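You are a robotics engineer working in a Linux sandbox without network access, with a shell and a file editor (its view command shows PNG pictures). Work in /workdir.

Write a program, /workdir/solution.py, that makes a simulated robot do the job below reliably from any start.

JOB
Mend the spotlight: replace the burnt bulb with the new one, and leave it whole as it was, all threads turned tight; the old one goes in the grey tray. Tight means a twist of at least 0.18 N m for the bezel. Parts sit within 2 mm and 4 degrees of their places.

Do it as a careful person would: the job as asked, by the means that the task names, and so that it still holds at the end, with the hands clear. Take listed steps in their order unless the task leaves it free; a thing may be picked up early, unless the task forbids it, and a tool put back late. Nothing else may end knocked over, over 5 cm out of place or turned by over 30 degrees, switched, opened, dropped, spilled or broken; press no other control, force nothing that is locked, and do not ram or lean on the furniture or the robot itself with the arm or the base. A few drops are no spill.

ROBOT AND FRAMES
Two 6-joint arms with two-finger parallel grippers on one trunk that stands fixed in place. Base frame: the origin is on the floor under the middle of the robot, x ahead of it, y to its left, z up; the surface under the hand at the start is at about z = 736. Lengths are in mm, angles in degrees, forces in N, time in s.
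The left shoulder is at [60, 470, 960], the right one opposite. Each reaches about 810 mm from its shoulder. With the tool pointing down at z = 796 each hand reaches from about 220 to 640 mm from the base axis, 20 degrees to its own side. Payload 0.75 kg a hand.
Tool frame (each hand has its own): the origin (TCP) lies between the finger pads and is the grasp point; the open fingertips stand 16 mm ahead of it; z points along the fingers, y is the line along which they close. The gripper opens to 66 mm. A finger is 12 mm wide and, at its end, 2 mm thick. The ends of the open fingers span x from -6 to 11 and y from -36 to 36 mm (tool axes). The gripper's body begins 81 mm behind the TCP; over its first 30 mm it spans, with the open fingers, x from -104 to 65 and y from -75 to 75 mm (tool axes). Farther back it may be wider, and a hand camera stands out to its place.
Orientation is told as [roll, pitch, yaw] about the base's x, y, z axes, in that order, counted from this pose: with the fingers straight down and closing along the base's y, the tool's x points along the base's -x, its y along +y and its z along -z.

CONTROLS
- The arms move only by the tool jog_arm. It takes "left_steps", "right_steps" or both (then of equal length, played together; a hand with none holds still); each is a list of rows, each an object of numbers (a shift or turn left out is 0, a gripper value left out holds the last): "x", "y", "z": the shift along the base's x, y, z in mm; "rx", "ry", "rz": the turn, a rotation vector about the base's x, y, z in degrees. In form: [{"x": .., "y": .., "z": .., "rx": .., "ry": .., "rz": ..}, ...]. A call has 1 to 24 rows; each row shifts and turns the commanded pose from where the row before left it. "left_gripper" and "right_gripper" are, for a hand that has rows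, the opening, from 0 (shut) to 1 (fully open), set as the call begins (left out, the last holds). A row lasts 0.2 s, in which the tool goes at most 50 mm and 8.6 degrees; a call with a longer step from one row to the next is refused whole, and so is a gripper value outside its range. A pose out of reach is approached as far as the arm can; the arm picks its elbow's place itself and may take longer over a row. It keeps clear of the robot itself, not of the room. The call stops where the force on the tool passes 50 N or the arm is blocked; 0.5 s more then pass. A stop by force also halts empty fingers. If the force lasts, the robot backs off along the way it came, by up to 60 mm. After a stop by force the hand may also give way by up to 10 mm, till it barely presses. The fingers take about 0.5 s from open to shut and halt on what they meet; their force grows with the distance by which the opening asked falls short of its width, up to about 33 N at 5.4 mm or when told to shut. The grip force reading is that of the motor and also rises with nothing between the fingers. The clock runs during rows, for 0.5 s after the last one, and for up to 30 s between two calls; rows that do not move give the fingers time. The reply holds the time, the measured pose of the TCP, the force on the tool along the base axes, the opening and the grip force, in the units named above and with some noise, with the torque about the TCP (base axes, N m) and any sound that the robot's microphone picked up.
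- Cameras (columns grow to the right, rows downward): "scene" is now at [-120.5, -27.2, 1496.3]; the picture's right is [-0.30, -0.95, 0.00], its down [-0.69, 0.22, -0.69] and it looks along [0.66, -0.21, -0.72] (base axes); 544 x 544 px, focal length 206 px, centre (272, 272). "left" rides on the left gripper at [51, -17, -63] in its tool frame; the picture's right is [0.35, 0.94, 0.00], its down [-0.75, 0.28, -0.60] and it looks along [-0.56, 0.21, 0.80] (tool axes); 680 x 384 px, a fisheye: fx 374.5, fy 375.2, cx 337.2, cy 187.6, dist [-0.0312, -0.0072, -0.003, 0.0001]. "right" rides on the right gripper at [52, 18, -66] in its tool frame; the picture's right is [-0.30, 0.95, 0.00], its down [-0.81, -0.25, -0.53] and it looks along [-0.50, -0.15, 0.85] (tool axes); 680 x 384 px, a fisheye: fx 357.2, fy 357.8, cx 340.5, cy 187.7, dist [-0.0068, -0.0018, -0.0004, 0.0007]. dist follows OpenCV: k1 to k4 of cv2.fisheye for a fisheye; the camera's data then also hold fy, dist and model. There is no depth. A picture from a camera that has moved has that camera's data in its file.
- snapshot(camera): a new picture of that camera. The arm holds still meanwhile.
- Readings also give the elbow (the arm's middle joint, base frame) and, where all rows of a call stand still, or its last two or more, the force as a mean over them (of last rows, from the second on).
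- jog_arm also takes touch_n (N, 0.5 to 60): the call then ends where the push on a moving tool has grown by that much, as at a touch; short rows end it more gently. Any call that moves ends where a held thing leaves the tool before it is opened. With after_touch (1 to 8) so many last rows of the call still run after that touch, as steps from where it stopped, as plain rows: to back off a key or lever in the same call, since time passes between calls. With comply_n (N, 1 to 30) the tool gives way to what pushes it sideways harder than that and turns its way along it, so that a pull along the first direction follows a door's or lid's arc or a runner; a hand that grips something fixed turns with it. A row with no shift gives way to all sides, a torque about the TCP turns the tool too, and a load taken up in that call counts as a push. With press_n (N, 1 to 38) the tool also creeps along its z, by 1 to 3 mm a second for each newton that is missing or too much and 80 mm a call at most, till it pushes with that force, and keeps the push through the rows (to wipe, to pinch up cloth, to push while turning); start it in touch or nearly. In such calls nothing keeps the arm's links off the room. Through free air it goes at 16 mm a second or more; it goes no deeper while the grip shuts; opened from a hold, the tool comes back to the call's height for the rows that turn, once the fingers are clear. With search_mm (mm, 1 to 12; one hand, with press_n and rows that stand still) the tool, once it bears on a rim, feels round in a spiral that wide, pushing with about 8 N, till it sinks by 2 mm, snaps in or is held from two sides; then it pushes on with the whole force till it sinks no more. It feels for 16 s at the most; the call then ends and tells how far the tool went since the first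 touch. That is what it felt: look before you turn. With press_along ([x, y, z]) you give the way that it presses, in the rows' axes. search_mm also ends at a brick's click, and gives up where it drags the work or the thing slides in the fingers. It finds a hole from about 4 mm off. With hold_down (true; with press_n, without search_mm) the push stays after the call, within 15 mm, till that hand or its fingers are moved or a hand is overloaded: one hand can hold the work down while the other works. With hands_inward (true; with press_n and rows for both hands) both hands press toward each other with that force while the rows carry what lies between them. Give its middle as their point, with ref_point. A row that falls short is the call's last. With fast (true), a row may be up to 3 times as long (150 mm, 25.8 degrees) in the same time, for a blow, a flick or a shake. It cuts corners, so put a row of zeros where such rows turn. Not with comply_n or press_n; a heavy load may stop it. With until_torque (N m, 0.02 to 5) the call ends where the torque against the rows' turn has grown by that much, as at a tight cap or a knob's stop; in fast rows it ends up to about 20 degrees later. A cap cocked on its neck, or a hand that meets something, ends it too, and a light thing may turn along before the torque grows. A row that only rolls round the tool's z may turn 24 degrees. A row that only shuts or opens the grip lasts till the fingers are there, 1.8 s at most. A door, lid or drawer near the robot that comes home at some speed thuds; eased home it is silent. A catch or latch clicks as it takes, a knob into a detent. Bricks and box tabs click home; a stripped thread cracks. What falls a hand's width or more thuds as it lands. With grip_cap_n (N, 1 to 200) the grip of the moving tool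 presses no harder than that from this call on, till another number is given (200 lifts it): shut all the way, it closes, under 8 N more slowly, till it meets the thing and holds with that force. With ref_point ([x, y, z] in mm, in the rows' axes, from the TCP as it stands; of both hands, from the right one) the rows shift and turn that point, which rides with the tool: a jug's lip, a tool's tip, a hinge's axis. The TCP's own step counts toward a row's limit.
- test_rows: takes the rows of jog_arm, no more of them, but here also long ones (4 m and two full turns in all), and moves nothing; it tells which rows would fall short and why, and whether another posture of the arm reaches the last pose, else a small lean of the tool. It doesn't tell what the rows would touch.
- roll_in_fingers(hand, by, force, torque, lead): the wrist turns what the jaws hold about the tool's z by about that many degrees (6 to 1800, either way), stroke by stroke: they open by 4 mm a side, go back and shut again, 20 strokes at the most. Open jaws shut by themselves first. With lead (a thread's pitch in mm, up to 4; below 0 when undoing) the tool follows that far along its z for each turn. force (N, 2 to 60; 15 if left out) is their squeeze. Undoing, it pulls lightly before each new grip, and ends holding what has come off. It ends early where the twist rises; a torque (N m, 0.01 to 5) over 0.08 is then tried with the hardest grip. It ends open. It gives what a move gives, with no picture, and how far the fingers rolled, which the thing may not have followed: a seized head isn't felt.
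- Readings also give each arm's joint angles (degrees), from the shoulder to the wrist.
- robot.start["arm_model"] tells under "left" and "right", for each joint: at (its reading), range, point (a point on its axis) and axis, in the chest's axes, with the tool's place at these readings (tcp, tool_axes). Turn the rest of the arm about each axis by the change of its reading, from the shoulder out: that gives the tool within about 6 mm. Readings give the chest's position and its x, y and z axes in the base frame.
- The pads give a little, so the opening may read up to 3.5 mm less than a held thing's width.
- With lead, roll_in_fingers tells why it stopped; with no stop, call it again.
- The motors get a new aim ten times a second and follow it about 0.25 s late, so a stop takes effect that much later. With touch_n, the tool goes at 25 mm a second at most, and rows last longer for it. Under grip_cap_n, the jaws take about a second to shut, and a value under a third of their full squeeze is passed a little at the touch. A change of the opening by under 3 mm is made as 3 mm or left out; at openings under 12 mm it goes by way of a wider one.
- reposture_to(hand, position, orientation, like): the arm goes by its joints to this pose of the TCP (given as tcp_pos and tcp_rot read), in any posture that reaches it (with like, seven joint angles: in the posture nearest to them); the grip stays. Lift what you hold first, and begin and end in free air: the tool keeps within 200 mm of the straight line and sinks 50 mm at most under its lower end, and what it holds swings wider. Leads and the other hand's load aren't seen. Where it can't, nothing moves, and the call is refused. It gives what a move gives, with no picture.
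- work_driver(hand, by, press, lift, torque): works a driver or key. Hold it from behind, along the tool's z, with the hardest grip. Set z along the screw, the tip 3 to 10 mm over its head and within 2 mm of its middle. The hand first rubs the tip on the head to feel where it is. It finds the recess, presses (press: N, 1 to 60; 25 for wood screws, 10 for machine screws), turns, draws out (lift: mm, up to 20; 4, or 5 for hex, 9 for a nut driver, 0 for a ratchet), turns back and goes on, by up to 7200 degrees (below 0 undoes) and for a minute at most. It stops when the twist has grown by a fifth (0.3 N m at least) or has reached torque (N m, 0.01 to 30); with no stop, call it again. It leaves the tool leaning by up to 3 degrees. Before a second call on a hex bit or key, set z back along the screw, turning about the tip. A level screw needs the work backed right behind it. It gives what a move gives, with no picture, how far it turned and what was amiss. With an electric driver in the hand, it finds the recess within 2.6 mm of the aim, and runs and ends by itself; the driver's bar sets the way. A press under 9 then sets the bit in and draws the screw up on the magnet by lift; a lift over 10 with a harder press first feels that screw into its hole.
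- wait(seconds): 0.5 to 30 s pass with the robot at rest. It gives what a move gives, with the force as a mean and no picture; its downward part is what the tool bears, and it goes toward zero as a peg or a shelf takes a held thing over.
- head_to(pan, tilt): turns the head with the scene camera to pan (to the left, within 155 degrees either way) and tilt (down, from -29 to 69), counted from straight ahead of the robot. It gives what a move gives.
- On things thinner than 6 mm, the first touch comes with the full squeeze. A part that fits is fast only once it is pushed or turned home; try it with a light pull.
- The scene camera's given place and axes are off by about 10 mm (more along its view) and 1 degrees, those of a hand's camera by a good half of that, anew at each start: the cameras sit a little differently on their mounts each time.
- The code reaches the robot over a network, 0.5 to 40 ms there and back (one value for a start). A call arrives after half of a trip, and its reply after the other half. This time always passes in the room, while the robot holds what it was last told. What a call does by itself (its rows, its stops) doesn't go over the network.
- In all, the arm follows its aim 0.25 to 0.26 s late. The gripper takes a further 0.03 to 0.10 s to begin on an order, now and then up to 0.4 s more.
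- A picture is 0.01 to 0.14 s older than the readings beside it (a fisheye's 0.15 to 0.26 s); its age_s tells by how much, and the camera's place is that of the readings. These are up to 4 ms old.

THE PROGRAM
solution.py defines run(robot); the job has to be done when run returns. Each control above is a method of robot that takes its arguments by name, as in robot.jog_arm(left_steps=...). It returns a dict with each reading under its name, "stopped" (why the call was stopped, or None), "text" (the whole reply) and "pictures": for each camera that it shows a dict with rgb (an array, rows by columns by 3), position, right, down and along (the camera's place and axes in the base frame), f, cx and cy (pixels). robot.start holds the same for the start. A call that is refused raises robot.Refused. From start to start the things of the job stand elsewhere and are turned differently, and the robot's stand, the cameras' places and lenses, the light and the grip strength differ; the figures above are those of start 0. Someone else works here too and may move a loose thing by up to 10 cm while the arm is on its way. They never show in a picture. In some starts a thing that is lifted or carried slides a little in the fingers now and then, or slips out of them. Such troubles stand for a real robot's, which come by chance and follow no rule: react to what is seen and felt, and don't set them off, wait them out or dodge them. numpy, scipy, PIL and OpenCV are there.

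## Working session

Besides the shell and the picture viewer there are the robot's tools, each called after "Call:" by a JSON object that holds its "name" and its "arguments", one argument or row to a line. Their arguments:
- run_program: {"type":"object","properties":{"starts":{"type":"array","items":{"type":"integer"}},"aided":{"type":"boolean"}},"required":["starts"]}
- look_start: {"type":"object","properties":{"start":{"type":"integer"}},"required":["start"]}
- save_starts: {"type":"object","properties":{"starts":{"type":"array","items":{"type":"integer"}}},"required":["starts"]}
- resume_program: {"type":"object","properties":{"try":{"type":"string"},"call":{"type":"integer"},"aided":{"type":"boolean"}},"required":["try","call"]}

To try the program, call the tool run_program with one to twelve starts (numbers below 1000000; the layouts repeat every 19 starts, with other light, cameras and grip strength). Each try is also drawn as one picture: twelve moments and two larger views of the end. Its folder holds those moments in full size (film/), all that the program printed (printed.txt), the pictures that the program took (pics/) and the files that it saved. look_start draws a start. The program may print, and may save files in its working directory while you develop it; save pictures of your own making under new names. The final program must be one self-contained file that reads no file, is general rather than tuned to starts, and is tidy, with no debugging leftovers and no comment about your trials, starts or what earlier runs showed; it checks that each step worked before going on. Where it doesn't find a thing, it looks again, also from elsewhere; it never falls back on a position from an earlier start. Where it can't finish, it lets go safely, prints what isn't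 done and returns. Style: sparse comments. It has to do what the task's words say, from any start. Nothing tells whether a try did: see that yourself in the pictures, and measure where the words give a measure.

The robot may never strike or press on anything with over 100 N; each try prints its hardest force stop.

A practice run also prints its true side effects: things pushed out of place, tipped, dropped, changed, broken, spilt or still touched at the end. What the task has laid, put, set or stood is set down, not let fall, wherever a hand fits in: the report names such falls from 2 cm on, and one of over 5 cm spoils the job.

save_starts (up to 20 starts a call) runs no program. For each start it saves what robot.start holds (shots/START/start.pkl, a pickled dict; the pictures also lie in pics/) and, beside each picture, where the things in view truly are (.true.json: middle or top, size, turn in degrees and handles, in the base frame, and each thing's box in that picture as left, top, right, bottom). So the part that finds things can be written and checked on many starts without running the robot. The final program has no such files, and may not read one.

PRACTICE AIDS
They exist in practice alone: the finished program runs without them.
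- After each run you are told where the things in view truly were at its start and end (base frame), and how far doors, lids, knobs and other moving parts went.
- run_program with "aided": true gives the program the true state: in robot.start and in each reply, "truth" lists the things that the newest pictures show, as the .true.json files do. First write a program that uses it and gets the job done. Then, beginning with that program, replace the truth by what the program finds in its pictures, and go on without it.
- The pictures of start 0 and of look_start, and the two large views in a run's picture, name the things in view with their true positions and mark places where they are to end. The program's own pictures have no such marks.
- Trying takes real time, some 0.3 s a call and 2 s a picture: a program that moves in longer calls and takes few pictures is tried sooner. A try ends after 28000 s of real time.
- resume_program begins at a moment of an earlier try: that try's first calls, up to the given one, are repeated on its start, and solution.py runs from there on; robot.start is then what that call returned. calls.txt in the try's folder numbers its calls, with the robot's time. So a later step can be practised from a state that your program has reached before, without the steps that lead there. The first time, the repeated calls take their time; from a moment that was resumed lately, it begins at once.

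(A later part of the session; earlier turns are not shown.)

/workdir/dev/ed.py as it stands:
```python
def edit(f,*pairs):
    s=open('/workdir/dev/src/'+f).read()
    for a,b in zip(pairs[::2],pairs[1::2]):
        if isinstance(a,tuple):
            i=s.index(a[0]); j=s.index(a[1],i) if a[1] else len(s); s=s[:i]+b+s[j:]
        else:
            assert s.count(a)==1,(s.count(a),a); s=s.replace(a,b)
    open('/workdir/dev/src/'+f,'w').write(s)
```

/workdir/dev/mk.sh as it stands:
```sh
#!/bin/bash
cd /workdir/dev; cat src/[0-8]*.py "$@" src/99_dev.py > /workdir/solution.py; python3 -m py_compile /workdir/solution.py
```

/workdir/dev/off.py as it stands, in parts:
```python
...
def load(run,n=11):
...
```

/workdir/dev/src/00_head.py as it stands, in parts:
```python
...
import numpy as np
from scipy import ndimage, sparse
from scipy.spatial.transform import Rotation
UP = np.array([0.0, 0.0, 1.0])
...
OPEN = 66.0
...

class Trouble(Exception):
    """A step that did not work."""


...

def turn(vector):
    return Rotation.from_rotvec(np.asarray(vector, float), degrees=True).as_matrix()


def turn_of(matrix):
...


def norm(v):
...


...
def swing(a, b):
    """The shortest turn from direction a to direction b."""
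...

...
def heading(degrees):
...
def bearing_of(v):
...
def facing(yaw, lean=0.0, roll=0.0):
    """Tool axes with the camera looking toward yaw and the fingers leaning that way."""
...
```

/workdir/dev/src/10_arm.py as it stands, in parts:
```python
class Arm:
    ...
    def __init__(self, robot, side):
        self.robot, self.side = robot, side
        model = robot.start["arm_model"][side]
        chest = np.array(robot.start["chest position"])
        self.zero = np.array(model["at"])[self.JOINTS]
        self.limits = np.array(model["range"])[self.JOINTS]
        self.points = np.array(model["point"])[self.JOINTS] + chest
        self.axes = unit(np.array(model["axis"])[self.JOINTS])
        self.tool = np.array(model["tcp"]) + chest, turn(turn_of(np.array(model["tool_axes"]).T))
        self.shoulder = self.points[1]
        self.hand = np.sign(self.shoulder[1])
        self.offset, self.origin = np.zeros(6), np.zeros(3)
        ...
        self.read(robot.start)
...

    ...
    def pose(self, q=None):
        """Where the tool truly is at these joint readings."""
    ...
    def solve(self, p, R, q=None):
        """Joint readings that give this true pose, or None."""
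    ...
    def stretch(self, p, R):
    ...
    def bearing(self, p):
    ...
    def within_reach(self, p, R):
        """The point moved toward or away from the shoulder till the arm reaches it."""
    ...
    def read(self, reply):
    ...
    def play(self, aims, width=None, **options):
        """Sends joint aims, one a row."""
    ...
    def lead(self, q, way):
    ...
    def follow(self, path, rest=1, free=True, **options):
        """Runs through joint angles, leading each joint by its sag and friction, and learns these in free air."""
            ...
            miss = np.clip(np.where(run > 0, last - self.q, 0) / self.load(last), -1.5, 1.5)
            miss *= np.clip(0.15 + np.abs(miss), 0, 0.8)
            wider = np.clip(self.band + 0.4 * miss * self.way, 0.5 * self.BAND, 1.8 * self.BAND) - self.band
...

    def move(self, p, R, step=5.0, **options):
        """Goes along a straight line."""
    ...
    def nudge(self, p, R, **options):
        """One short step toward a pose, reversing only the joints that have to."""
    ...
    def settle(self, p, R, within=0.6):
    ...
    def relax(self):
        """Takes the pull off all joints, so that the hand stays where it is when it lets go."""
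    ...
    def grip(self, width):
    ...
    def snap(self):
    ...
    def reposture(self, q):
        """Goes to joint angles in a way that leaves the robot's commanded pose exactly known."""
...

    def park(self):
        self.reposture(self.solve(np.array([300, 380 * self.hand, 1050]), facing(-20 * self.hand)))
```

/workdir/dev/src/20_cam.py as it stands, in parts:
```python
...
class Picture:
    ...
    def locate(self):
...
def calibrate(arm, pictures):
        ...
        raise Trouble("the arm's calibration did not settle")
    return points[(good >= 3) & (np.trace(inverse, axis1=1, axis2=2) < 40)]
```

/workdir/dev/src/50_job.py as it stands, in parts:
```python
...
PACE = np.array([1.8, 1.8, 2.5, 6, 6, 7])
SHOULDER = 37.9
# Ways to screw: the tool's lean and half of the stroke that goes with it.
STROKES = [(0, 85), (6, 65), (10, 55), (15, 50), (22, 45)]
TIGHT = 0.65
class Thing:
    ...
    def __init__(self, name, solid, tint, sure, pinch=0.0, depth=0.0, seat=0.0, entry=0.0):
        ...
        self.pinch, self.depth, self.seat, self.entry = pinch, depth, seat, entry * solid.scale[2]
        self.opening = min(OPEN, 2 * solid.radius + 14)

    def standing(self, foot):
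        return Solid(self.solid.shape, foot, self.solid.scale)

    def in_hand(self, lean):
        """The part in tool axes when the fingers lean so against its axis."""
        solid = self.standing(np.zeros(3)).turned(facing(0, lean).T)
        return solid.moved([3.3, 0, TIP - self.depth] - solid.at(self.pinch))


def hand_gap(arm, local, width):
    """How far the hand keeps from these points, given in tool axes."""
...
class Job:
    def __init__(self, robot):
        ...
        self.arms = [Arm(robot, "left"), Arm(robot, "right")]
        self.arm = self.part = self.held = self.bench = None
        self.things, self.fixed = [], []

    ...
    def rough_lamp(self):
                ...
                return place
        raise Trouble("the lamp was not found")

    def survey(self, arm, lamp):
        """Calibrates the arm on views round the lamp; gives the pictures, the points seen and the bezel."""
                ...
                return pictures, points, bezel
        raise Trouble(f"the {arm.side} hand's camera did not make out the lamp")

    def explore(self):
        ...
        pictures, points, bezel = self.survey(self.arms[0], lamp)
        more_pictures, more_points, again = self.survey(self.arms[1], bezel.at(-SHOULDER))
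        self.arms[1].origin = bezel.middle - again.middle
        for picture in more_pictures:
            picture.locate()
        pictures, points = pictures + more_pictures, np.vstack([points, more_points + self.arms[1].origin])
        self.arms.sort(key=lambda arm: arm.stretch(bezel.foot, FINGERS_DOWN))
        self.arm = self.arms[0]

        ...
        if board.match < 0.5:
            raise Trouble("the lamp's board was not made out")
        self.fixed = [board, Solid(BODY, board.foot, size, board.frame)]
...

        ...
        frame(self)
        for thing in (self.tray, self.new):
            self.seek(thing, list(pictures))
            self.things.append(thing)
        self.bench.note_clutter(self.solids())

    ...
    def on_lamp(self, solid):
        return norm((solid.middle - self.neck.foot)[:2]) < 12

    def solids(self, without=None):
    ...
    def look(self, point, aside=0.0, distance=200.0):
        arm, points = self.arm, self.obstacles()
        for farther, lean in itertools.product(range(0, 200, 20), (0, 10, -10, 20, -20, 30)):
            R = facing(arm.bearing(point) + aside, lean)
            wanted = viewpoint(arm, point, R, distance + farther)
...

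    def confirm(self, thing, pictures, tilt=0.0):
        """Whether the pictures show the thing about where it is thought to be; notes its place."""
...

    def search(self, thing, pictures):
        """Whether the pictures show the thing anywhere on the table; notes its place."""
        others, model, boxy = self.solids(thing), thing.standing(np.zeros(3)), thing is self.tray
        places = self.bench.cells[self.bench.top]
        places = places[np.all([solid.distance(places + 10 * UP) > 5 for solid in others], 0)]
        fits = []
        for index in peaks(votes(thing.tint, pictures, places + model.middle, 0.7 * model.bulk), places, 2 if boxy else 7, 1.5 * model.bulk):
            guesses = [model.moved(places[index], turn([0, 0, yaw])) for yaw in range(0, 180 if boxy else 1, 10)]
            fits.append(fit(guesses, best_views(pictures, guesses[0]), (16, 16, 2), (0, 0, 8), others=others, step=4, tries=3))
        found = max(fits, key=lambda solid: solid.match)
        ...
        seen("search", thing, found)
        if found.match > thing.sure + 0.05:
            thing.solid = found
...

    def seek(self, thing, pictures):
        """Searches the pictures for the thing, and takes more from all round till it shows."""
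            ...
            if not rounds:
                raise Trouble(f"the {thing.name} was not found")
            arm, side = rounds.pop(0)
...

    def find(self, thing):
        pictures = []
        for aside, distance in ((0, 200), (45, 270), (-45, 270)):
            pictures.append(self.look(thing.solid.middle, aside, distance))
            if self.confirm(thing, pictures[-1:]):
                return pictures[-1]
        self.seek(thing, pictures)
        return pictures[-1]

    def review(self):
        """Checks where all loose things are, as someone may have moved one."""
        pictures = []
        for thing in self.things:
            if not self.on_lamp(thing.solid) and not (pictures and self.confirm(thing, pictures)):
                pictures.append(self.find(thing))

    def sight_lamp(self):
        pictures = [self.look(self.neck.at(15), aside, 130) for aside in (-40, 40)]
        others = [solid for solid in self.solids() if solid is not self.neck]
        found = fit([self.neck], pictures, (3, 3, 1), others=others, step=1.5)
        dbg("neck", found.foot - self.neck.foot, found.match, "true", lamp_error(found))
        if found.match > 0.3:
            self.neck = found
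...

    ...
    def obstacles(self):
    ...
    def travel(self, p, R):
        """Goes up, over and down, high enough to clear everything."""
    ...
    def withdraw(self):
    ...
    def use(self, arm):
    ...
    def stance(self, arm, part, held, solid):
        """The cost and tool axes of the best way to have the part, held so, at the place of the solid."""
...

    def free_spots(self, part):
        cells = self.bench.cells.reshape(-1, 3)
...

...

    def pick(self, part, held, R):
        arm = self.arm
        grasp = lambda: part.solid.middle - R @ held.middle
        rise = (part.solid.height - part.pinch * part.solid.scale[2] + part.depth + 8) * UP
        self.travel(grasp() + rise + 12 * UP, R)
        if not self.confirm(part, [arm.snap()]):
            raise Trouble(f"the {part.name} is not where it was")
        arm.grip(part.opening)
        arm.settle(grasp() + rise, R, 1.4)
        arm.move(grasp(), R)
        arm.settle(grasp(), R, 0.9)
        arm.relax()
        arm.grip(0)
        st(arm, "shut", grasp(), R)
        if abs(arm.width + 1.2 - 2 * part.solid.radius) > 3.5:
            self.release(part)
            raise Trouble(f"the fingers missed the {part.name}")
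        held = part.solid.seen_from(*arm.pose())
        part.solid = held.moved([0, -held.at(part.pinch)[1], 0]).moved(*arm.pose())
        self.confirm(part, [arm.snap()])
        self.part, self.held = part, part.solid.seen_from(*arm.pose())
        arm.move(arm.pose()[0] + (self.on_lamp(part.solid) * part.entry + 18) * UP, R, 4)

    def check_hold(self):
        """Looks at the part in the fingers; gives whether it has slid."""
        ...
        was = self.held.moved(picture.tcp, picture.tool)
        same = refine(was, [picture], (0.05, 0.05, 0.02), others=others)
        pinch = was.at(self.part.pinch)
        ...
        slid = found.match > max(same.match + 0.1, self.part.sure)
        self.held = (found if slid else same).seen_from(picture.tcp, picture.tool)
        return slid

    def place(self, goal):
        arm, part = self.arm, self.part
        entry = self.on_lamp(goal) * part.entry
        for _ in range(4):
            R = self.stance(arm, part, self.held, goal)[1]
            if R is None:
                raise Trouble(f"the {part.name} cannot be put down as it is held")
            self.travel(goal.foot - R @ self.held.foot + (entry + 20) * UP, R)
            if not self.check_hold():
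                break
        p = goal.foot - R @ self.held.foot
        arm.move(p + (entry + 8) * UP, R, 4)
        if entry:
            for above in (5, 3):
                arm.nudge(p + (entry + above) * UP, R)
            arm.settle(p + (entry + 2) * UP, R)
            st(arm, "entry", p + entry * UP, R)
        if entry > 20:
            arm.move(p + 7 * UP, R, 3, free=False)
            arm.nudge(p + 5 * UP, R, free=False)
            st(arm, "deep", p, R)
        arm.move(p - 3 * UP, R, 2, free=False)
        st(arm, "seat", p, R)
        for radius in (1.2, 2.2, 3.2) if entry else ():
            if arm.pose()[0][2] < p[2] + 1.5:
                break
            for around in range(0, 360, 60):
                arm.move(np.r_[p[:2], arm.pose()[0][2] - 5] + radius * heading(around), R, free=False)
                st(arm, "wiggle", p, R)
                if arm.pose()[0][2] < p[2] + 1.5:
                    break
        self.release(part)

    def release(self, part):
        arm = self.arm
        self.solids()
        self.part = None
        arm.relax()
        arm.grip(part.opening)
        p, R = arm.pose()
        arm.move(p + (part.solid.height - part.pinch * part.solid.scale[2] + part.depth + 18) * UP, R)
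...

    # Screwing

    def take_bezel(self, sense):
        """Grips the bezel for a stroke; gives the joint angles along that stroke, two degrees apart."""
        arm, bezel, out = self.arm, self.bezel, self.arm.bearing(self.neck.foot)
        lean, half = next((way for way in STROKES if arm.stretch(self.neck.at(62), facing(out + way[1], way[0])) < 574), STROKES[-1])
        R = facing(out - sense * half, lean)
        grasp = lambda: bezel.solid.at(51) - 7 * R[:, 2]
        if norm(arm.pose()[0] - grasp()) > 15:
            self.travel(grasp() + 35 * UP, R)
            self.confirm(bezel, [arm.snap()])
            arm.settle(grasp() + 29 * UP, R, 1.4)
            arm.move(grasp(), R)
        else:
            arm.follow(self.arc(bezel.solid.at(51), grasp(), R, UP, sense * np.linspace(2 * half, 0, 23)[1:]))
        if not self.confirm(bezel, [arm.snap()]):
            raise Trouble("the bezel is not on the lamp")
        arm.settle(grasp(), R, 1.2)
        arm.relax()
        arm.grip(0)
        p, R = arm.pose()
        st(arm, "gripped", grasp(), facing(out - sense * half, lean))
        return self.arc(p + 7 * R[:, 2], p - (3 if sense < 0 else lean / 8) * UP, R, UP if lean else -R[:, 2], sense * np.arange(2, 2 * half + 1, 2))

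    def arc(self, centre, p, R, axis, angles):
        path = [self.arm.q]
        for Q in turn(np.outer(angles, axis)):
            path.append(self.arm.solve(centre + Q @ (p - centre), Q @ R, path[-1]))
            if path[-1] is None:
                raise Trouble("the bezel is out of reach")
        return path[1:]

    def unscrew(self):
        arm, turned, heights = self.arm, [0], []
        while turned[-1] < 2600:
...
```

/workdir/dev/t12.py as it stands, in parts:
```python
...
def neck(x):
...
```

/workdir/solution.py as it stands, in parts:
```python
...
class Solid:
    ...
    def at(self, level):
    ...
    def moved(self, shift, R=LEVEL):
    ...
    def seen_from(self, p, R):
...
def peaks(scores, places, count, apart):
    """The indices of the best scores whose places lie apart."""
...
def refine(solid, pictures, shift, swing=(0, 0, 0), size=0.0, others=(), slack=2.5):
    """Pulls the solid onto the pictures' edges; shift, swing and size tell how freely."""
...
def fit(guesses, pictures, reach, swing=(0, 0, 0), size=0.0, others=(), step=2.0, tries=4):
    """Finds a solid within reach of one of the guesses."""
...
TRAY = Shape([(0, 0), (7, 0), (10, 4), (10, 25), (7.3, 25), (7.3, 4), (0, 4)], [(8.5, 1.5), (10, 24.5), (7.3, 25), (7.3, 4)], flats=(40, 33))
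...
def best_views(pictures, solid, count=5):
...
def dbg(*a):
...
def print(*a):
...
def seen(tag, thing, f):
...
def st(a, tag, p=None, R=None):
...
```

```bash
cd /workdir/dev && cp -r src src_v1 && python3 - <<'E'
from ed import edit
edit('00_head.py','from scipy import ndimage, sparse','from scipy import ndimage, sparse, spatial',
('class Trouble','def turn('),'''class Failure(Exception):
    """The job cannot go on."""


class Trouble(Failure):
    """A step that did not work, and may work when it is done again."""


class Stopped(Trouble):
    """A move that the robot cut short."""


''')
edit('10_arm.py','''        self.shoulder = self.points[1]
''','''        self.points[5], self.axes[5] = self.tool[0], self.tool[1][:, 2] * np.sign(self.axes[5] @ self.tool[1][:, 2])
        self.shoulder = self.points[1]
''',
'miss *= np.clip(0.15 + np.abs(miss), 0, 0.8)','miss *= np.clip(0.15 + 0.5 * np.abs(miss), 0, 0.7)',
'''    def park(self):''','''    def anchor(self):
        """Clears the drift that the robot's commanded pose gathers over many rows."""
        self.reposture(self.q + self.lead(self.q, 0))

    def park(self):''')
edit('50_job.py',
'''        raise Trouble("the lamp was not found")''','''        raise Failure("the lamp was not found")''',
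'''        raise Trouble(f"the {arm.side} hand's camera did not make out the lamp")
''','''        raise Failure(f"the {arm.side} hand's camera did not make out the lamp")
''',
('        more_pictures, more_points, again','        self.arms.sort(key=lambda arm: arm.stretch'),'''        more_pictures, more_points, again = self.survey(self.arms[1], bezel.at(-SHOULDER))
        R = align(self.arms[1], more_points, again.middle, points, bezel.middle)
        for picture in more_pictures:
            picture.locate()
        pictures, points = pictures + more_pictures, np.vstack([points, (more_points - again.middle) @ R.T + bezel.middle])
''',
'''raise Trouble("the lamp's board was not made out")''','''raise Failure("the lamp's board was not made out")''',
('        for thing in (self.tray, self.new):','        self.bench.note_clutter'),'''        for thing in (self.tray, self.new):
            self.seek(thing, list(pictures))
            self.things.insert(-3, thing)
''',
('    def confirm(self','    def search'),'''    def confirm(self, thing, pictures, rise=0.1):
        """Whether the pictures show the thing about where it is thought to be; notes its place."""
        found = fit([thing.solid], best_views(pictures, thing.solid), (6, 6, rise), (0, 0, 3), others=self.solids(thing), tries=3)
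        seen("confirm", thing, found)
        return thing.is_at(found)

    def inspect(self, part, pictures):
        """Whether the pictures show the part on the lamp, seated or cocked; notes its place."""
        others, seat = self.solids(part), self.seat_of(part)[0]
        seated = fit([seat], pictures, (4, 4, 2), (3, 3, 0), others=others)
        tilts = turn([[0, 0, 0], *(tilt * heading(way) for tilt in (14, 30) for way in range(0, 360, 45))])
        guesses = [seat.turned(R).moved(height * UP) for R in tilts for height in np.arange(5, part.entry + 5, 16)]
        cocked = fit(guesses, pictures, (12, 12, 8), (8, 8, 0), others=others, step=4) if seated.match < 0.75 else seated
        seen("seated", part, seated)
        seen("cocked", part, cocked)
        return part.is_at(cocked if cocked.match > seated.match + 0.08 else seated)

''',
('        others, model, boxy =','        fits = []'),'''        others, model, boxy = self.solids(thing), thing.standing(np.zeros(3)), thing is self.tray
        places = self.bench.cells[self.bench.top]
        places = places[np.all([solid.distance(places + 10 * UP) > 5 for solid in others if solid.shape is not TRAY], 0)]
        places += np.outer((self.tray.solid.distance(places + 10 * UP) < 0) * (not boxy), TRAY_FLOOR * UP)
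''',
'(16, 16, 2), (0, 0, 8)','(16, 16, 0.5), (0, 0, 8)',
('''        if found.match > thing.sure + 0.05:''','    def seek'),'''        return thing.is_at(found, 0.05)

''',
'raise Trouble(f"the {thing.name} was not found")','raise Failure(f"the {thing.name} was not found")',
('    def find(self','    def sight_lamp'),'''    def find(self, thing):
        """Looks where the thing is; gives the pictures taken."""
        if self.on_lamp(thing.solid):
            pictures = [self.look(thing.solid.middle, aside, 150) for aside in (-50, 0, 50)]
            if self.inspect(thing, pictures):
                return pictures
        else:
            pictures = []
            for aside, distance in ((0, 200), (45, 270), (-45, 270)):
                pictures.append(self.look(thing.solid.middle, aside, distance))
                if self.confirm(thing, pictures[-1:]):
                    return pictures
        self.seek(thing, pictures)
        return pictures

    def review(self, pictures):
        """Checks where all loose things are, as someone may have moved one."""
        for thing in self.things:
            if not self.on_lamp(thing.solid) and not self.confirm(thing, pictures):
                pictures = pictures + self.find(thing)

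''',
'return norm((solid.middle - self.neck.foot)[:2]) < 12','return norm((solid.middle - self.neck.foot)[:2]) < 25',
'''        arm, points = self.arm, self.obstacles()
        ends =''','''        arm, points = self.arm, self.obstacles()
        arm.anchor()
        ends =''',
('    def free_spots','    def pick'),'''    def free_spots(self, part, near=None):
        cells = self.bench.cells.reshape(-1, 3)
        room = np.min([self.bench.margin.ravel()] + [solid.distance(cells + 10 * UP) for solid in self.solids(part)], 0) - part.solid.radius
        awkward = np.maximum(np.abs(norm((cells - self.arms[0].shoulder)[:, :2]) - 490) - 60, 0)
        scores = np.minimum(room, 45) - (0.08 * norm(cells - self.neck.foot) + 0.15 * awkward if near is None else 0.4 * norm(cells - near))
        return [part.standing(cells[index]) for index in peaks(np.where(room > 12, scores, -np.inf), cells, 5, 45)]

    def relay_spots(self, part):
        return self.free_spots(part, np.array([350, 0, self.bench.height]))

    def tray_spots(self, part):
        return [part.standing(np.r_[self.tray.solid.foot[:2], self.bench.height + TRAY_FLOOR])]

    def seat_of(self, part):
        return [part.standing(self.neck.at(part.seat))]

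    def is_aside(self, part):
        return not self.on_lamp(part.solid)

    def is_in_tray(self, part):
        return self.tray.solid.distance(part.solid.middle) < -4

    def is_seated(self, part):
        off = part.solid.foot - self.neck.at(part.seat)
        return norm(off[:2]) < 3.5 and abs(off[2]) < 2.5 and part.solid.tilt < 6

    def fetch(self, part, goals):
        """Picks the part up in a way that suits a goal; gives that goal."""
        plan = self.plan(part, goals(part)) or self.plan(part, self.relay_spots(part))
        if plan is None:
            raise Failure(f"the {part.name} is out of reach")
        arm, held, R, goal = plan
        self.use(arm)
        if self.on_lamp(goal):
            self.sight_lamp()
            goal = goals(part)[0]
        self.pick(part, held, R)
        return goal

''',
('    def pick(self','    def check_hold'),'''    def pick(self, part, held, R):
        arm = self.arm
        grasp = lambda: part.solid.at(part.pinch) - R @ held.at(part.pinch)
        self.travel(grasp() + (part.overlap + 18) * UP, R)
        if not self.confirm(part, [arm.snap()]):
            raise Trouble(f"the {part.name} is not where it was")
        arm.grip(part.opening)
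        arm.settle(grasp() + (part.overlap + 7) * UP, R, 1.4)
        arm.move(grasp(), R)
        arm.settle(grasp(), R, 0.9)
        arm.relax()
        arm.grip(0)
        st(arm, "shut", grasp(), R)
        if not part.fills(arm.width):
            arm.grip(part.opening)
            raise Trouble(f"the fingers missed the {part.name}")
        held = part.solid.seen_from(*arm.pose())
        held = held.turned(swing(held.axis, held.axis * [1, 0, 1]))
        part.solid = held.moved([0, -held.middle[1], 0]).moved(*arm.pose())
        self.confirm(part, [arm.snap()])
        self.part, self.held, self.source = part, part.solid.seen_from(*arm.pose()), part.solid
        arm.move(arm.pose()[0] + (self.on_lamp(part.solid) * part.entry + 18) * UP, R, 4)

''',
'same = refine(was, [picture], (0.05, 0.05, 0.02), others=others)','same = refine(was, [picture], (0.3, 0.3, 0.03), (0.1, 0.1, 0.1), others=others)',
'''        self.held = (found if slid else same).seen_from(picture.tcp, picture.tool)
        return slid
''','''        self.held = (found if slid else same).seen_from(picture.tcp, picture.tool)
        return slid
''',
('    def place(self','    # Screwing'),'''    def place(self, goal):
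        arm, part = self.arm, self.part
        entry, in_tray = self.on_lamp(goal) * part.entry, self.tray.solid.distance(goal.middle) < 0
        for _ in range(4):
            R = self.stance(arm, part, self.held, goal)[1]
            if R is None:
                raise Trouble(f"the {part.name} cannot be put down as it is held")
            self.travel(goal.foot - R @ self.held.foot + (entry + 20 + 20 * in_tray) * UP, R)
            if in_tray and not self.confirm(self.tray, [arm.snap()]):
                self.find(self.tray)
                goal = self.tray_spots(part)[0]
            elif not self.check_hold():
                break
        else:
            raise Trouble(f"the {part.name} did not come to rest over its place")
        p = goal.foot - R @ self.held.foot
        arm.move(p + (entry + 8) * UP, R, 4)
        if entry:
            self.insert(p, R, entry)
        else:
            arm.move(p - 3 * UP, R, 2, free=False)
        st(arm, "down", p, R)
        self.let_go(part)
        part.solid = goal

    def insert(self, p, R, entry):
        """Lowers the held part into its seat, and works it round where it catches on the rim."""
        arm = self.arm
        for above in (5, 3):
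            arm.nudge(p + (entry + above) * UP, R)
        arm.settle(p + (entry + 2) * UP, R)
        st(arm, "entry", p + entry * UP, R)
        if entry > 20:
            arm.move(p + 7 * UP, R, 3, free=False)
            arm.nudge(p + 5 * UP, R, free=False)
            st(arm, "deep", p, R)
        arm.move(p - 3 * UP, R, 2, free=False)
        toward = bearing_of(p - arm.pose()[0])
        for radius, around in itertools.product((1.5, 2.7, 4), (0, 60, -60, 180, 120, -120)):
            st(arm, "seat", p, R)
            if arm.pose()[0][2] < p[2] + 1.8:
                break
            arm.move(np.r_[p[:2], arm.pose()[0][2] - 3.5] + radius * heading(toward + around), R, free=False)

    def let_go(self, part):
        self.part = None
        self.arm.relax()
        self.arm.grip(part.opening)
        self.back_off(part.overlap + 16)

    def back_off(self, height):
        p, R = self.arm.pose()
        self.arm.move(self.arm.within_reach(p + height * UP, R), R)
        self.arm.grip(OPEN)

    def recover(self, trouble):
        """Gets an empty hand clear of things, and notes where to look first for a part that has fallen."""
        print(f"Trying again: {trouble}")
        arm, part = self.arm, self.part
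        arm.relax()
        if part and not part.fills(arm.width):
            near = norm((arm.pose()[0] - self.neck.foot)[:2]) < 50
            part.solid, self.part = self.seat_of(part)[0] if near else self.source, None
        if not self.part:
            self.back_off(40)

    def bring(self, part, goals, arrived):
        """Moves the part to one of its goals, till it is seen to have arrived."""
        for _ in range(9):
            try:
                if self.part:
                    self.set_aside()
                pictures = self.find(part)
                if arrived(part):
                    return
                self.review(pictures)
                self.place(self.fetch(part, goals))
            except Trouble as trouble:
                self.recover(trouble)
        raise Failure(f"the {part.name} did not get to its place")

    def set_aside(self):
        spots = self.free_spots(self.part, self.arm.pose()[0]) + [self.source]
        self.place(min(spots, key=lambda spot: self.stance(self.arm, self.part, self.held, spot)[0]))

''',
'self.arm = self.part = self.held = self.bench = None','self.arm = self.part = self.held = self.source = self.bench = None',
('    def take_bezel','    def arc('),'''    def take_bezel(self, sense):
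        """Grips the bezel for a stroke; gives the joint angles along that stroke, a degree apart."""
        arm, bezel, out = self.arm, self.bezel, self.arm.bearing(self.neck.foot)
        lean, half = next((way for way in STROKES if arm.stretch(self.neck.at(62), facing(out + way[1], way[0])) < 574), STROKES[-1])
        R = facing(out - sense * half, lean)
        grasp = lambda: bezel.solid.at(51) - 7 * R[:, 2]
        if norm(arm.pose()[0] - grasp()) > 15:
            self.travel(grasp() + 35 * UP, R)
            self.see_bezel()
            arm.settle(grasp() + 29 * UP, R, 1.4)
            arm.move(grasp(), R)
        else:
            arm.anchor()
            arm.follow(self.arc(grasp(), R, UP, np.linspace(turn_of(arm.pose()[1] @ R.T)[2], 0, 23)[1:]))
        self.see_bezel()
        arm.settle(grasp(), R, 1.2)
        arm.relax()
        arm.grip(0)
        st(arm, "gripped", grasp(), R)
        if not bezel.fills(arm.width):
            raise Trouble("the fingers missed the bezel")
        p, R = arm.pose()
        return self.arc(p - 3 * UP, R, UP if lean else -R[:, 2], sense * np.arange(1, 2 * half + 1))

    def see_bezel(self):
        if not self.confirm(self.bezel, [self.arm.snap()], 2):
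            raise Trouble("the bezel does not stand on the lamp")

    def bezel_gap(self):
        return self.bezel.solid.foot[2] - self.neck.foot[2]

''',
('    def arc(',None),'''    def arc(self, p, R, axis, angles):
        path, centre = [self.arm.q], p + 7 * R[:, 2]
        for Q in turn(np.outer(angles, axis)):
            path.append(self.arm.solve(centre + Q @ (p - centre), Q @ R, path[-1]))
            if path[-1] is None:
                raise Trouble("the bezel is out of reach")
        return path[1:]

    def turn_bezel(self, sense, play):
        """Turns the bezel stroke by stroke, till play tells that it is enough."""
        self.use(self.arms[0])
        troubles = 0
        for _ in range(36):
            try:
                enough = play(self.take_bezel(sense))
                st(self.arm, "stroke")
                if enough:
                    return self.let_go(self.bezel)
                self.arm.relax()
                self.arm.grip(OPEN)
            except Trouble as trouble:
                self.arm.grip(OPEN)
                self.recover(trouble)
                self.find(self.bezel)
                troubles += 1
                if troubles > 3 or self.is_aside(self.bezel):
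                    break
        raise Trouble("the bezel does not come " + ("loose" if sense > 0 else "tight"))

    def unscrew(self):
        turned, gaps = [0], []

        def loosen(stroke):
            gaps.append(self.bezel_gap())
            self.arm.follow(stroke[3::4], free=False)
            rise = gaps[-1] - np.interp(turned[-1] - 300, turned, gaps, left=-np.inf)
            turned.append(turned[-1] + len(stroke))
            return gaps[-1] > 3.5 and rise < 0.6

        self.turn_bezel(1, loosen)
        dbg("heights", np.array(gaps))

    def tighten(self, stroke):
        """Plays a clockwise stroke, slowly near the thread's end; gives whether the bezel came tight."""
        arm = self.arm
        twist = lambda: -arm.torque @ arm.told[1][:, 2]
        stroke = stroke[::1 if self.bezel_gap() < 1.8 else 2]
        for _ in range(16):
            stroke = [q for q in stroke if arm.hand * (arm.q[5] - q[5]) > 0.5]
            if len(stroke) < 4:
                break
            try:
                arm.follow(stroke[:22], free=False, until_torque=0.45)
                dbg("run", arm.q[5], twist())
                if twist() < 0.3:
                    continue
            except Stopped as e:
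                dbg("stop", arm.q[5], twist(), e)
            for _ in range(12):
                if twist() > TIGHT:
                    return True
                arm.play([arm.aim - [0, 0, 0, 0, 0, arm.hand]])
                dbg("step", arm.q[5], twist())
        return False

    def screw(self):
        self.turn_bezel(-1, self.tighten)
        self.confirm(self.bezel, [self.look(self.bezel.solid.middle, aside, 160) for aside in (-40, 40)], 2)
        dbg("END bezel level", self.bezel.solid.foot - self.neck.foot)
        if self.bezel_gap() > 1.6:
            raise Trouble("the bezel came tight before it was home")

    # The whole job

    def mend(self):
        self.unscrew()
        for part in (self.bezel, self.reflector):
            self.bring(part, self.free_spots, self.is_aside)
        self.bring(self.old, self.tray_spots, self.is_in_tray)
        for part in (self.new, self.reflector, self.bezel):
            self.bring(part, self.seat_of, self.is_seated)
        self.screw()
        self.find(self.tray)
        self.bring(self.old, self.tray_spots, self.is_in_tray)


def run(robot):
    job = Job(robot)
    job.explore()
    job.mend()
    job.withdraw()
''',
'''        self.opening = min(OPEN, 2 * solid.radius + 14)
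''','''        self.opening = min(OPEN, 2 * solid.radius + 14)
        self.overlap = solid.height - pinch * solid.scale[2] + depth

    def is_at(self, found, doubt=0.0):
        """Takes a fitted solid for the thing if it matches well enough."""
        if found.match > self.sure + doubt:
            self.solid = found
        return self.solid is found

    def fills(self, width):
        return abs(width + 1.2 - 2 * self.solid.radius) < 3.5
''')
edit('20_cam.py','''    return points[(good >= 3) & (np.trace(inverse, axis1=1, axis2=2) < 40)]
''','''    return points[(good >= 3) & (np.trace(inverse, axis1=1, axis2=2) < 40)]


def align(arm, points, mark, known_points, known_mark):
    """Shifts and turns the arm's frame so that what it saw lies on what the other arm saw; gives the turn."""
    tree = spatial.cKDTree(known_points - known_mark)
    yaw = max(np.arange(-4, 4.05, 0.1), key=lambda a: np.exp(-tree.query((points - mark) @ turn(a * UP).T)[0] ** 2 / 9).sum())
    arm.offset[0] += yaw * arm.axes[0, 2]
    arm.origin = known_mark - arm.shoulder - turn(yaw * UP) @ (mark - arm.shoulder)
    return turn(yaw * UP)
''')
E
grep -n "def check_hold" -A16 src/50_job.py | head -5; ./mk.sh; python3 - <<'E'
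import re
s=open('/workdir/solution.py').read()
try:
    import pyflakes.api; pyflakes.api.check(s,'s')
except ImportError: print('no pyflakes')
E
```

```text
370:    def check_hold(self):
371-        """Looks at the part in the fingers; gives whether it has slid."""
372-        picture, others = self.arm.snap(), self.solids(self.part)
373-        was = self.held.moved(picture.tcp, picture.tool)
374-        same = refine(was, [picture], (0.3, 0.3, 0.03), (0.1, 0.1, 0.1), others=others)
no pyflakes
```

```bash
cd /workdir/dev && python3 - <<'E'
from ed import edit
edit('50_job.py','SHOULDER = 37.9\n','SHOULDER = 37.9\nTRAY_FLOOR = 4.0\n')
E
./mk.sh
```

```text
(no output)
```

Call:
{"name": "run_program", "arguments": {
  "starts": [0,13,1,2],
  "aided": true
}}

```text
start 0: the program ran to its end; ended at 1270 s after 721 calls; force stops 0; side effects: none; picture: runs/025_start0/film.png
truly, at the start (base frame, mm): new bulb middle [372.0, 52.0, 750.0], turned -159.0 degrees; reflector middle [479.0, 91.0, 813.0], turned -76.0 degrees; lens middle [479.0, 91.0, 834.0], turned -76.0 degrees; bezel middle [479.0, 91.0, 811.0], turned -76.0 degrees; grey tray top [508.0, -63.0, 740.0], turned -92.0 degrees; lamp body middle [479.0, 91.0, 766.0], turned -76.0 degrees; red plug middle [332.0, 324.0, 743.0], turned -76.0 degrees; black plug middle [292.0, 319.0, 743.0], turned -76.0 degrees; white plug middle [368.0, 345.0, 743.0], turned -76.0 degrees; yellow plug middle [406.0, 361.0, 743.0], turned -76.0 degrees; blue plug middle [447.0, 359.0, 743.0], turned -76.0 degrees; lamp leaflet middle [642.0, 138.0, 860.0], turned -80.0 degrees; terminal block middle [415.0, -238.0, 754.0], turned -76.0 degrees; scrap tray middle [508.0, -63.0, 748.0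], turned -92.0 degrees; terminal block middle [440.0, -277.0, 754.0], turned -58.0 degrees; terminal block middle [539.0, -192.0, 754.0], turned -98.0 degrees
truly, at the end (base frame, mm): reflector middle [478.0, 91.0, 813.0], turned -78.0 degrees; lens middle [479.0, 91.0, 834.0], turned -77.0 degrees; bezel middle [479.0, 91.0, 811.0], turned 41.0 degrees; burnt bulb middle [511.0, -62.0, 753.0], turned -72.0 degrees; grey tray top [508.0, -63.0, 740.0], turned -92.0 degrees; black plug middle [292.0, 319.0, 743.0], turned -76.0 degrees; red plug middle [332.0, 324.0, 743.0], turned -76.0 degrees; white plug middle [368.0, 345.0, 743.0], turned -76.0 degrees; terminal block middle [410.0, -424.0, 754.0], turned -38.0 degrees; terminal block middle [411.0, -342.0, 754.0], turned -54.0 degrees; yellow plug middle [406.0, 361.0, 743.0], turned -76.0 degrees; blue plug middle [447.0, 359.0, 743.0], turned -76.0 degrees; terminal block middle [440.0, -277.0, 754.0], turned -58.0 degrees; terminal block middle [415.0, -238.0, 754.0], turned -76.0 degrees; terminal block middle [506.0, -301.0, 754.0], turned -73.0 degrees; terminal block middle [523.0, -371.0, 754.0], turned -87.0 degrees
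#339 Trying again: the burnt bulb did not come to rest over its place
cpu 55 real 1214 ['#709 END bezel level [-1.3  0.8 -0.3]']

start 13: the program ran to its end; ended at 1245 s after 720 calls; force stops 0; side effects: none; picture: runs/025_start13/film.png
truly, at the start (base frame, mm): new bulb middle [492.0, 75.0, 743.0], turned 101.0 degrees; reflector middle [478.0, -47.0, 799.0], turned -81.0 degrees; lens middle [478.0, -47.0, 817.0], turned -81.0 degrees; bezel middle [478.0, -47.0, 797.0], turned -81.0 degrees; grey tray top [461.0, -172.0, 736.0], turned -64.0 degrees; scrap tray middle [461.0, -172.0, 745.0], turned -64.0 degrees; terminal block middle [489.0, -343.0, 748.0], turned -119.0 degrees; terminal block middle [388.0, -369.0, 748.0], turned -81.0 degrees; terminal block middle [462.0, -406.0, 748.0], turned -87.0 degrees; terminal block middle [395.0, -416.0, 748.0], turned -81.0 degrees; lamp body middle [478.0, -47.0, 758.0], turned -81.0 degrees; terminal block middle [509.0, -437.0, 748.0], turned -62.0 degrees; terminal block middle [430.0, -472.0, 748.0], turned -86.0 degrees; black plug middle [311.0, 196.0, 739.0], turned -81.0 degrees; red plug middle [351.0, 197.0, 739.0], turned -81.0 degrees; terminal block middle [620.0, -427.0, 748.0], turned -119.0 degrees
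truly, at the end (base frame, mm): new bulb middle [478.0, -47.0, 781.0], turned 91.0 degrees; reflector middle [478.0, -47.0, 799.0], turned -83.0 degrees; lens middle [478.0, -47.0, 817.0], turned -86.0 degrees; bezel middle [478.0, -47.0, 797.0], turned -163.0 degrees; burnt bulb middle [462.0, -170.0, 748.0], turned -89.0 degrees; grey tray top [461.0, -172.0, 736.0], turned -64.0 degrees; terminal block middle [388.0, -369.0, 748.0], turned -81.0 degrees; terminal block middle [395.0, -416.0, 748.0], turned -81.0 degrees; terminal block middle [430.0, -472.0, 748.0], turned -86.0 degrees; terminal block middle [462.0, -406.0, 748.0], turned -87.0 degrees; terminal block middle [489.0, -343.0, 748.0], turned -119.0 degrees; black plug middle [311.0, 196.0, 739.0], turned -81.0 degrees; terminal block middle [397.0, -557.0, 748.0], turned -53.0 degrees; white plug middle [388.0, 215.0, 739.0], turned -81.0 degrees; red plug middle [351.0, 197.0, 739.0], turned -81.0 degrees; terminal block middle [509.0, -437.0, 748.0], turned -62.0 degrees
cpu 51 real 1217 ['#708 END bezel level [-0.1  0.8  0.1]']

start 1: the program ran to its end; ended at 1208 s after 690 calls; force stops 0; side effects: none; picture: runs/025_start1/film.png
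truly, at the start (base frame, mm): new bulb middle [561.0, -29.0, 750.0], turned -48.0 degrees; reflector middle [476.0, 52.0, 806.0], turned -82.0 degrees; bezel middle [476.0, 52.0, 804.0], turned -82.0 degrees; grey tray top [399.0, -17.0, 742.0], turned -72.0 degrees; lamp body middle [476.0, 52.0, 765.0], turned -82.0 degrees; black plug middle [314.0, 299.0, 745.0], turned -82.0 degrees; red plug middle [354.0, 299.0, 745.0], turned -82.0 degrees; scrap tray middle [399.0, -17.0, 750.0], turned -72.0 degrees; white plug middle [392.0, 316.0, 745.0], turned -82.0 degrees; yellow plug middle [431.0, 329.0, 745.0], turned -82.0 degrees; blue plug middle [472.0, 322.0, 745.0], turned -82.0 degrees; terminal block middle [350.0, -263.0, 755.0], turned -98.0 degrees; terminal block middle [430.0, -245.0, 755.0], turned -130.0 degrees; terminal block middle [385.0, -314.0, 755.0], turned -82.0 degrees; lamp leaflet middle [687.0, 85.0, 865.0], turned -83.0 degrees; terminal block middle [482.0, -295.0, 755.0], turned -63.0 degrees
truly, at the end (base frame, mm): reflector middle [475.0, 53.0, 806.0], turned -83.0 degrees; lens middle [475.0, 52.0, 824.0], turned -83.0 degrees; bezel middle [476.0, 52.0, 804.0], turned -136.0 degrees; burnt bulb middle [400.0, -17.0, 754.0], turned -93.0 degrees; grey tray top [399.0, -17.0, 742.0], turned -72.0 degrees; terminal block middle [366.0, -442.0, 755.0], turned -46.0 degrees; terminal block middle [391.0, -361.0, 755.0], turned -82.0 degrees; black plug middle [314.0, 299.0, 745.0], turned -82.0 degrees; terminal block middle [385.0, -314.0, 755.0], turned -82.0 degrees; red plug middle [354.0, 299.0, 745.0], turned -82.0 degrees; terminal block middle [426.0, -396.0, 755.0], turned -79.0 degrees; white plug middle [392.0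, 316.0, 745.0], turned -82.0 degrees; terminal block middle [350.0, -263.0, 755.0], turned -98.0 degrees; yellow plug middle [431.0, 329.0, 745.0], turned -82.0 degrees; blue plug middle [472.0, 322.0, 745.0], turned -82.0 degrees; terminal block middle [430.0, -245.0, 755.0], turned -130.0 degrees
cpu 53 real 1146 ['#678 END bezel level [-0.4  0.4 -0.2]']

start 2: the program ran to its end; ended at 523 s after 322 calls; force stops 0; side effects: none; picture: runs/025_start2/film.png
truly, at the start (base frame, mm): new bulb middle [372.0, 289.0, 749.0], turned -130.0 degrees; reflector middle [482.0, 199.0, 813.0], turned -75.0 degrees; lens middle [482.0, 199.0, 832.0], turned -75.0 degrees; bezel middle [482.0, 199.0, 811.0], turned 108.0 degrees; grey tray top [436.0, 34.0, 740.0], turned -99.0 degrees; scrap tray middle [436.0, 34.0, 748.0], turned -99.0 degrees; terminal block middle [408.0, -111.0, 753.0], turned -50.0 degrees; terminal block middle [478.0, -116.0, 753.0], turned -117.0 degrees; lamp body middle [482.0, 199.0, 766.0], turned -75.0 degrees; terminal block middle [435.0, -176.0, 753.0], turned -75.0 degrees; terminal block middle [538.0, -146.0, 753.0], turned -55.0 degrees; terminal block middle [424.0, -225.0, 753.0], turned -69.0 degrees; red plug middle [332.0, 430.0, 743.0], turned -75.0 degrees; white plug middle [368.0, 451.0, 743.0], turned -75.0 degrees; black plug middle [292.0, 425.0, 743.0], turned -75.0 degrees; yellow plug middle [405.0, 468.0, 743.0], turned -75.0 degrees
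truly, at the end (base frame, mm): new bulb middle [328.0, 325.0, 749.0], turned -130.0 degrees; reflector middle [376.0, 161.0, 753.0], turned -87.0 degrees; lens middle [377.0, 160.0, 773.0], turned -87.0 degrees; bezel middle [453.0, 352.0, 769.0], turned 25.0 degrees; burnt bulb middle [438.0, 34.0, 753.0], turned -93.0 degrees; grey tray top [436.0, 34.0, 740.0], turned -99.0 degrees; red plug middle [332.0, 430.0, 743.0], turned -75.0 degrees; black plug middle [292.0, 425.0, 743.0], turned -75.0 degrees; white plug middle [368.0, 451.0, 743.0], turned -75.0 degrees; yellow plug middle [405.0, 468.0, 743.0], turned -75.0 degrees; blue plug middle [446.0, 467.0, 743.0], turned -75.0 degrees; lamp body middle [482.0, 200.0, 766.0], turned -75.0 degrees; terminal block middle [427.0, -279.0, 753.0], turned -129.0 degrees; lamp leaflet middle [669.0, 261.0, 863.0], turned -70.0 degrees; terminal block middle [424.0, -225.0, 753.0], turned -69.0 degrees; scrap tray middle [436.0, 34.0, 748.0], turned -99.0 degrees
#307 Trying again: the new bulb is not where it was
)
         ~~~~^^^^^
  File "solution.py", line 1376, in run
    job.mend()
    ~~~~~~~~^^
  File "solution.py", line 1367, in mend
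    self.bring(part, self.seat_of, self.is_seated)
    ~~~~~~~~~~^^^^^^^^^^^^^^^^^^^^^^^^^^^^^^^^^^^^
  File "solution.py", line 1245, in bring
    self.place(self.fetch(part, goals))
               ~~~~~~~~~~^^^^^^^^^^^^^
  File "solution.py", line 1123, in fetch
    raise Failure(f"the {part.name} is out of reach")
<run_path>.Failure: the new bulb is out of reach

cpu 39 real 400 []
```

```bash
cd /workdir/dev && cat > rep.py <<'E'
import sys,glob,pickle,re,numpy as np
np.set_printoptions(precision=1, suppress=True, linewidth=200)
N=['bezel','reflector','lens','burnt bulb','new bulb','scrap tray','lamp body']
for d in sorted(sum([glob.glob(f'/workdir/runs/{a}*' if '_' not in a else f'/workdir/runs/{a}') for a in sys.argv[1:]],[])):
    log=pickle.load(open(d+'/log.pkl','rb')); L=open(d+'/dbg.txt').read().split('\n'); print('==',d.split('/')[-1],len(log))
    T={};first={};ev=[];worst=(0,0,0);F=(0,0); last={}
    for i,(n,kw,r) in enumerate(log):
        h='left' if 'left_steps' in kw or kw.get('camera')=='left' or kw.get('hand')=='left' else 'right'
        if h+'_ft_force' in r: F=max(F,(round(np.linalg.norm(r[h+'_ft_force'])),i)); held=r[h+'_grasp_force']>8
        for t in r.get('truth') or []:
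            m=t['name']
            if m not in N: continue
            first.setdefault(m,t)
            if m in T:
                dv=np.array(t['centre'])-T[m]['centre']
                if np.linalg.norm(dv)>6 and (not held) and (last[m]>i-2 or m in('scrap tray','lamp body') or abs(dv[2])<2): ev.append(f"{i} {m} moved {dv} tilt {t['tilt']}")
                elif t['tilt']>7 and abs(t['tilt']-T[m]['tilt'])>4: ev.append(f"{i} {m} tilt {t['tilt']}")
            T[m]=t; last[m]=i
            if m=='lamp body': worst=max(worst,(t['centre'][2]-first[m]['centre'][2],t['tilt'],i))
    for l in L:
        if 'PRINT' in l or l.startswith('  [') and 'torque' not in l or 'Error' in l or 'Failure:' in l or 'Trouble:' in l: print('  ',l.strip()[:200])
    if ev: print('  events:','; '.join(ev))
    w=[];c=0
    for l in L:
        if re.match(r'#\d+ seat ',l): c+=1
        if re.match(r'#\d+ down ',l) and c: w.append(c-1); c=0
    tw=[float(l.split()[3]) for l in L if re.match(r'#\d+ (run|stop|step) ',l)]
    lo={}
    for l in L:
        m=re.match(r'#(\d+) (seated|hold same|neck|search) ?([a-z ]*) ?\[.*?(?: m |\] )(\d\.\d+)',l)
        if m: k=m[2][:4]+' '+m[3].strip()[:3]; lo[k]=min(lo.get(k,9),float(m[4]))
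    print('  lamp lift/tilt',worst,'F',F,'wiggles',w,'twist',tw and (max(tw),tw[-1]),[l[l.index('['):] for l in L if 'END' in l])
    print('  ',' '.join(f'{k}:{v}' for k,v in lo.items()))
    if all(m in T for m in N):
        c=lambda D,m:np.array(D[m]['centre'])
        print('   final',*[m[:3]+str(c(T,m)-c(T,'lamp body')-c(first,m2)+c(first,'lamp body')) for m,m2 in(('bezel','bezel'),('reflector','reflector'),('lens','lens'),('new bulb','burnt bulb'))],'old',c(T,'burnt bulb')-c(T,'scrap tray'))
E
python3 rep.py 025; grep -E "^#3[1-4][0-9] " ../runs/025_start0/dbg.txt | cut -c1-150;  grep -E "^#3[0-4][0-9] " ../runs/025_start2/dbg.txt | cut -c1-150
```

```text
== 025_start0 722
   #339 PRINT Trying again: the burnt bulb did not come to rest over its place
  events: 313 burnt bulb tilt 36; 321 burnt bulb tilt 36; 329 burnt bulb tilt 35; 337 burnt bulb tilt 35
  lamp lift/tilt (3.0, 0, 629) F (42, 307) wiggles [0, 17, 0] twist (1.25, 1.25) ['[-1.3  0.8 -0.3]']
   sear scr:0.69 sear new:0.79 seat bez:0.74 hold bez:0.65 seat ref:0.55 hold ref:0.55 seat bur:0.56 hold bur:0.59 neck :0.53 hold new:0.69 seat new:0.69
   final bez[0. 0. 0.] ref[-1.  0.  0.] len[0. 0. 0.] new[0. 1. 0.] old [3. 1. 5.]
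== 025_start1 691
  events: 418 bezel moved [-23. -61.   0.] tilt 0
  lamp lift/tilt (0.0, 1, 659) F (34, 266) wiggles [2, 0, 0] twist (0.72, 0.72) ['[-0.4  0.4 -0.2]']
   sear scr:0.74 sear new:0.77 seat bez:0.83 hold bez:0.74 seat ref:0.54 hold ref:0.5 seat bur:0.63 hold bur:0.64 neck :0.55 hold new:0.73 seat new:0.7 sear bez:0.87
   final bez[0. 0. 0.] ref[-1.  1.  0.] len[-1.  0.  0.] new[-1.  0.  0.] old [1. 0. 4.]
== 025_start13 721
  lamp lift/tilt (1.0, 1, 670) F (36, 293) wiggles [0, 0, 0] twist (0.91, 0.91) ['[-0.1  0.8  0.1]']
   sear scr:0.7 sear new:0.71 seat bez:0.8 hold bez:0.45 seat ref:0.48 hold ref:0.46 seat bur:0.51 hold bur:0.63 neck :0.47 hold new:0.59 seat new:0.66
   final bez[0. 0. 0.] ref[0. 0. 0.] len[0. 0. 0.] new[0. 0. 0.] old [1. 2. 3.]
== 025_start2 323
   #307 PRINT Trying again: the new bulb is not where it was
   <run_path>.Failure: the new bulb is out of reach
  events: 305 new bulb moved [-44.  36.   0.] tilt 0
  lamp lift/tilt (0.0, 0, 322) F (32, 55) wiggles [] twist [] []
   sear scr:0.7 sear new:0.74 seat bez:0.75 hold bez:0.77 seat ref:0.47 hold ref:0.52 seat bur:0.56 hold bur:0.55 neck :0.62
   final bez[-29. 152. -42.] ref[-106.  -39.  -60.] len[-105.  -40.  -59.] new[-154.  125.  -43.] old [2. 0. 5.]
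#311 confirm scrap tray [513.5 -58.  737.3] d [ 1.1 -1.8  0. ] tilt 0.0 m 0.36 err [ 2.5 -0.2  0.3] tt 0 
#315 confirm scrap tray [512.6 -58.9 737.2] d [ 0.2 -2.7  0. ] tilt 0.0 m 0.72 err [ 1.6 -1.1  0.3] tt 0 
#319 confirm scrap tray [514.6 -58.4 737.2] d [ 2.   0.5 -0. ] tilt 0.0 m 0.35 err [ 3.6 -0.5  0.3] tt 0 
#323 confirm scrap tray [512.6 -56.7 737.2] d [0.  2.2 0. ] tilt 0.0 m 0.70 err [1.6 1.1 0.3] tt 0 
#327 confirm scrap tray [513.6 -58.9 737.2] d [ 1.  -2.2 -0. ] tilt 0.0 m 0.35 err [ 2.6 -1.1  0.2] tt 0 
#331 confirm scrap tray [512.5 -59.  737.2] d [-0.1 -2.3  0. ] tilt 0.0 m 0.72 err [ 1.5 -1.1  0.3] tt 0 
#335 confirm scrap tray [514.5 -58.4 737.2] d [ 2.   0.6 -0. ] tilt 0.0 m 0.35 err [ 3.5 -0.5  0.3] tt 0 
#339 confirm scrap tray [512.7 -56.4 737.3] d [0.2 2.6 0. ] tilt 0.0 m 0.68 err [1.7 1.5 0.3] tt 0 
#339 PRINT Trying again: the burnt bulb did not come to rest over its place
#344 hold same burnt bulb [416.5  13.3 757.2] d [-0.1 -0.3  0.2] tilt 0.3 m 0.59 err [ 0.5 -1.8  0.7] tt 0 
#344 hold free burnt bulb [416.7  13.6 756.8] d [ 0.1  0.1 -0.2] tilt 1.0 m 0.64 err [ 0.6 -1.3  0.2] tt 0 
#346 down [3.1 1.5 0.9] [ 0.4 -0.4 -0.2] w 24.3 Tz 0.04
#303 neck [0.2 0.4 0.1] 0.62 true [ 0.2 -0.6]
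#307 confirm new bulb [364.4 291.  736.4] d [-1.7 -0.  -0. ] tilt 0.0 m 0.07 err [ 42.3 -35.8   0.1] tt 0 
#307 PRINT Trying again: the new bulb is not where it was
#314 confirm new bulb [364.1 284.8 736.4] d [-2.  -6.2 -0. ] tilt 0.0 m 0.06 err [ 42.  -42.    0.1] tt 0 
#318 confirm new bulb [360.3 286.4 736.4] d [-5.9 -4.6 -0. ] tilt 0.0 m 0.05 err [ 38.1 -40.4   0.1] tt 0 
#322 confirm new bulb [365.3 296.6 736.4] d [-0.9  5.6 -0. ] tilt 0.0 m 0.09 err [ 43.1 -30.2   0.1] tt 0 
#322 search new bulb [321.9 325.7 736.8] d [-44.3  34.7   0.5] tilt 0.0 m 0.74 err [-0.3 -1.1  0.6] tt 0 
#322 confirm scrap tray [430.4  36.8 736.5] d [-0.3  0.2  0. ] tilt 0.0 m 0.71 err [0.3 1.  0.1] tt 0 
#322 confirm new bulb [321.9 325.7 736.9] d [-0. -0.  0.] tilt 0.0 m 0.74 err [-0.3 -1.1  0.6] tt 0 
#322 confirm bezel [447.6 353.  736.5] d [-0.1 -0.2  0. ] tilt 0.0 m 0.81 err [ 0.4 -0.8  0.4] tt 0 
#322 confirm reflector [370.8 163.  736.6] d [0.1 0.3 0. ] tilt 0.0 m 0.58 err [0.6 0.2 4. ] tt 0 
#322 confirm burnt bulb [432.7  36.6 740.5] d [ 0.1  0.8 -0. ] tilt 0.0 m 0.74 err [0.5 0.8 0.2] tt 0 
#322 plan new bulb inf None
#322 plan new bulb inf None
```

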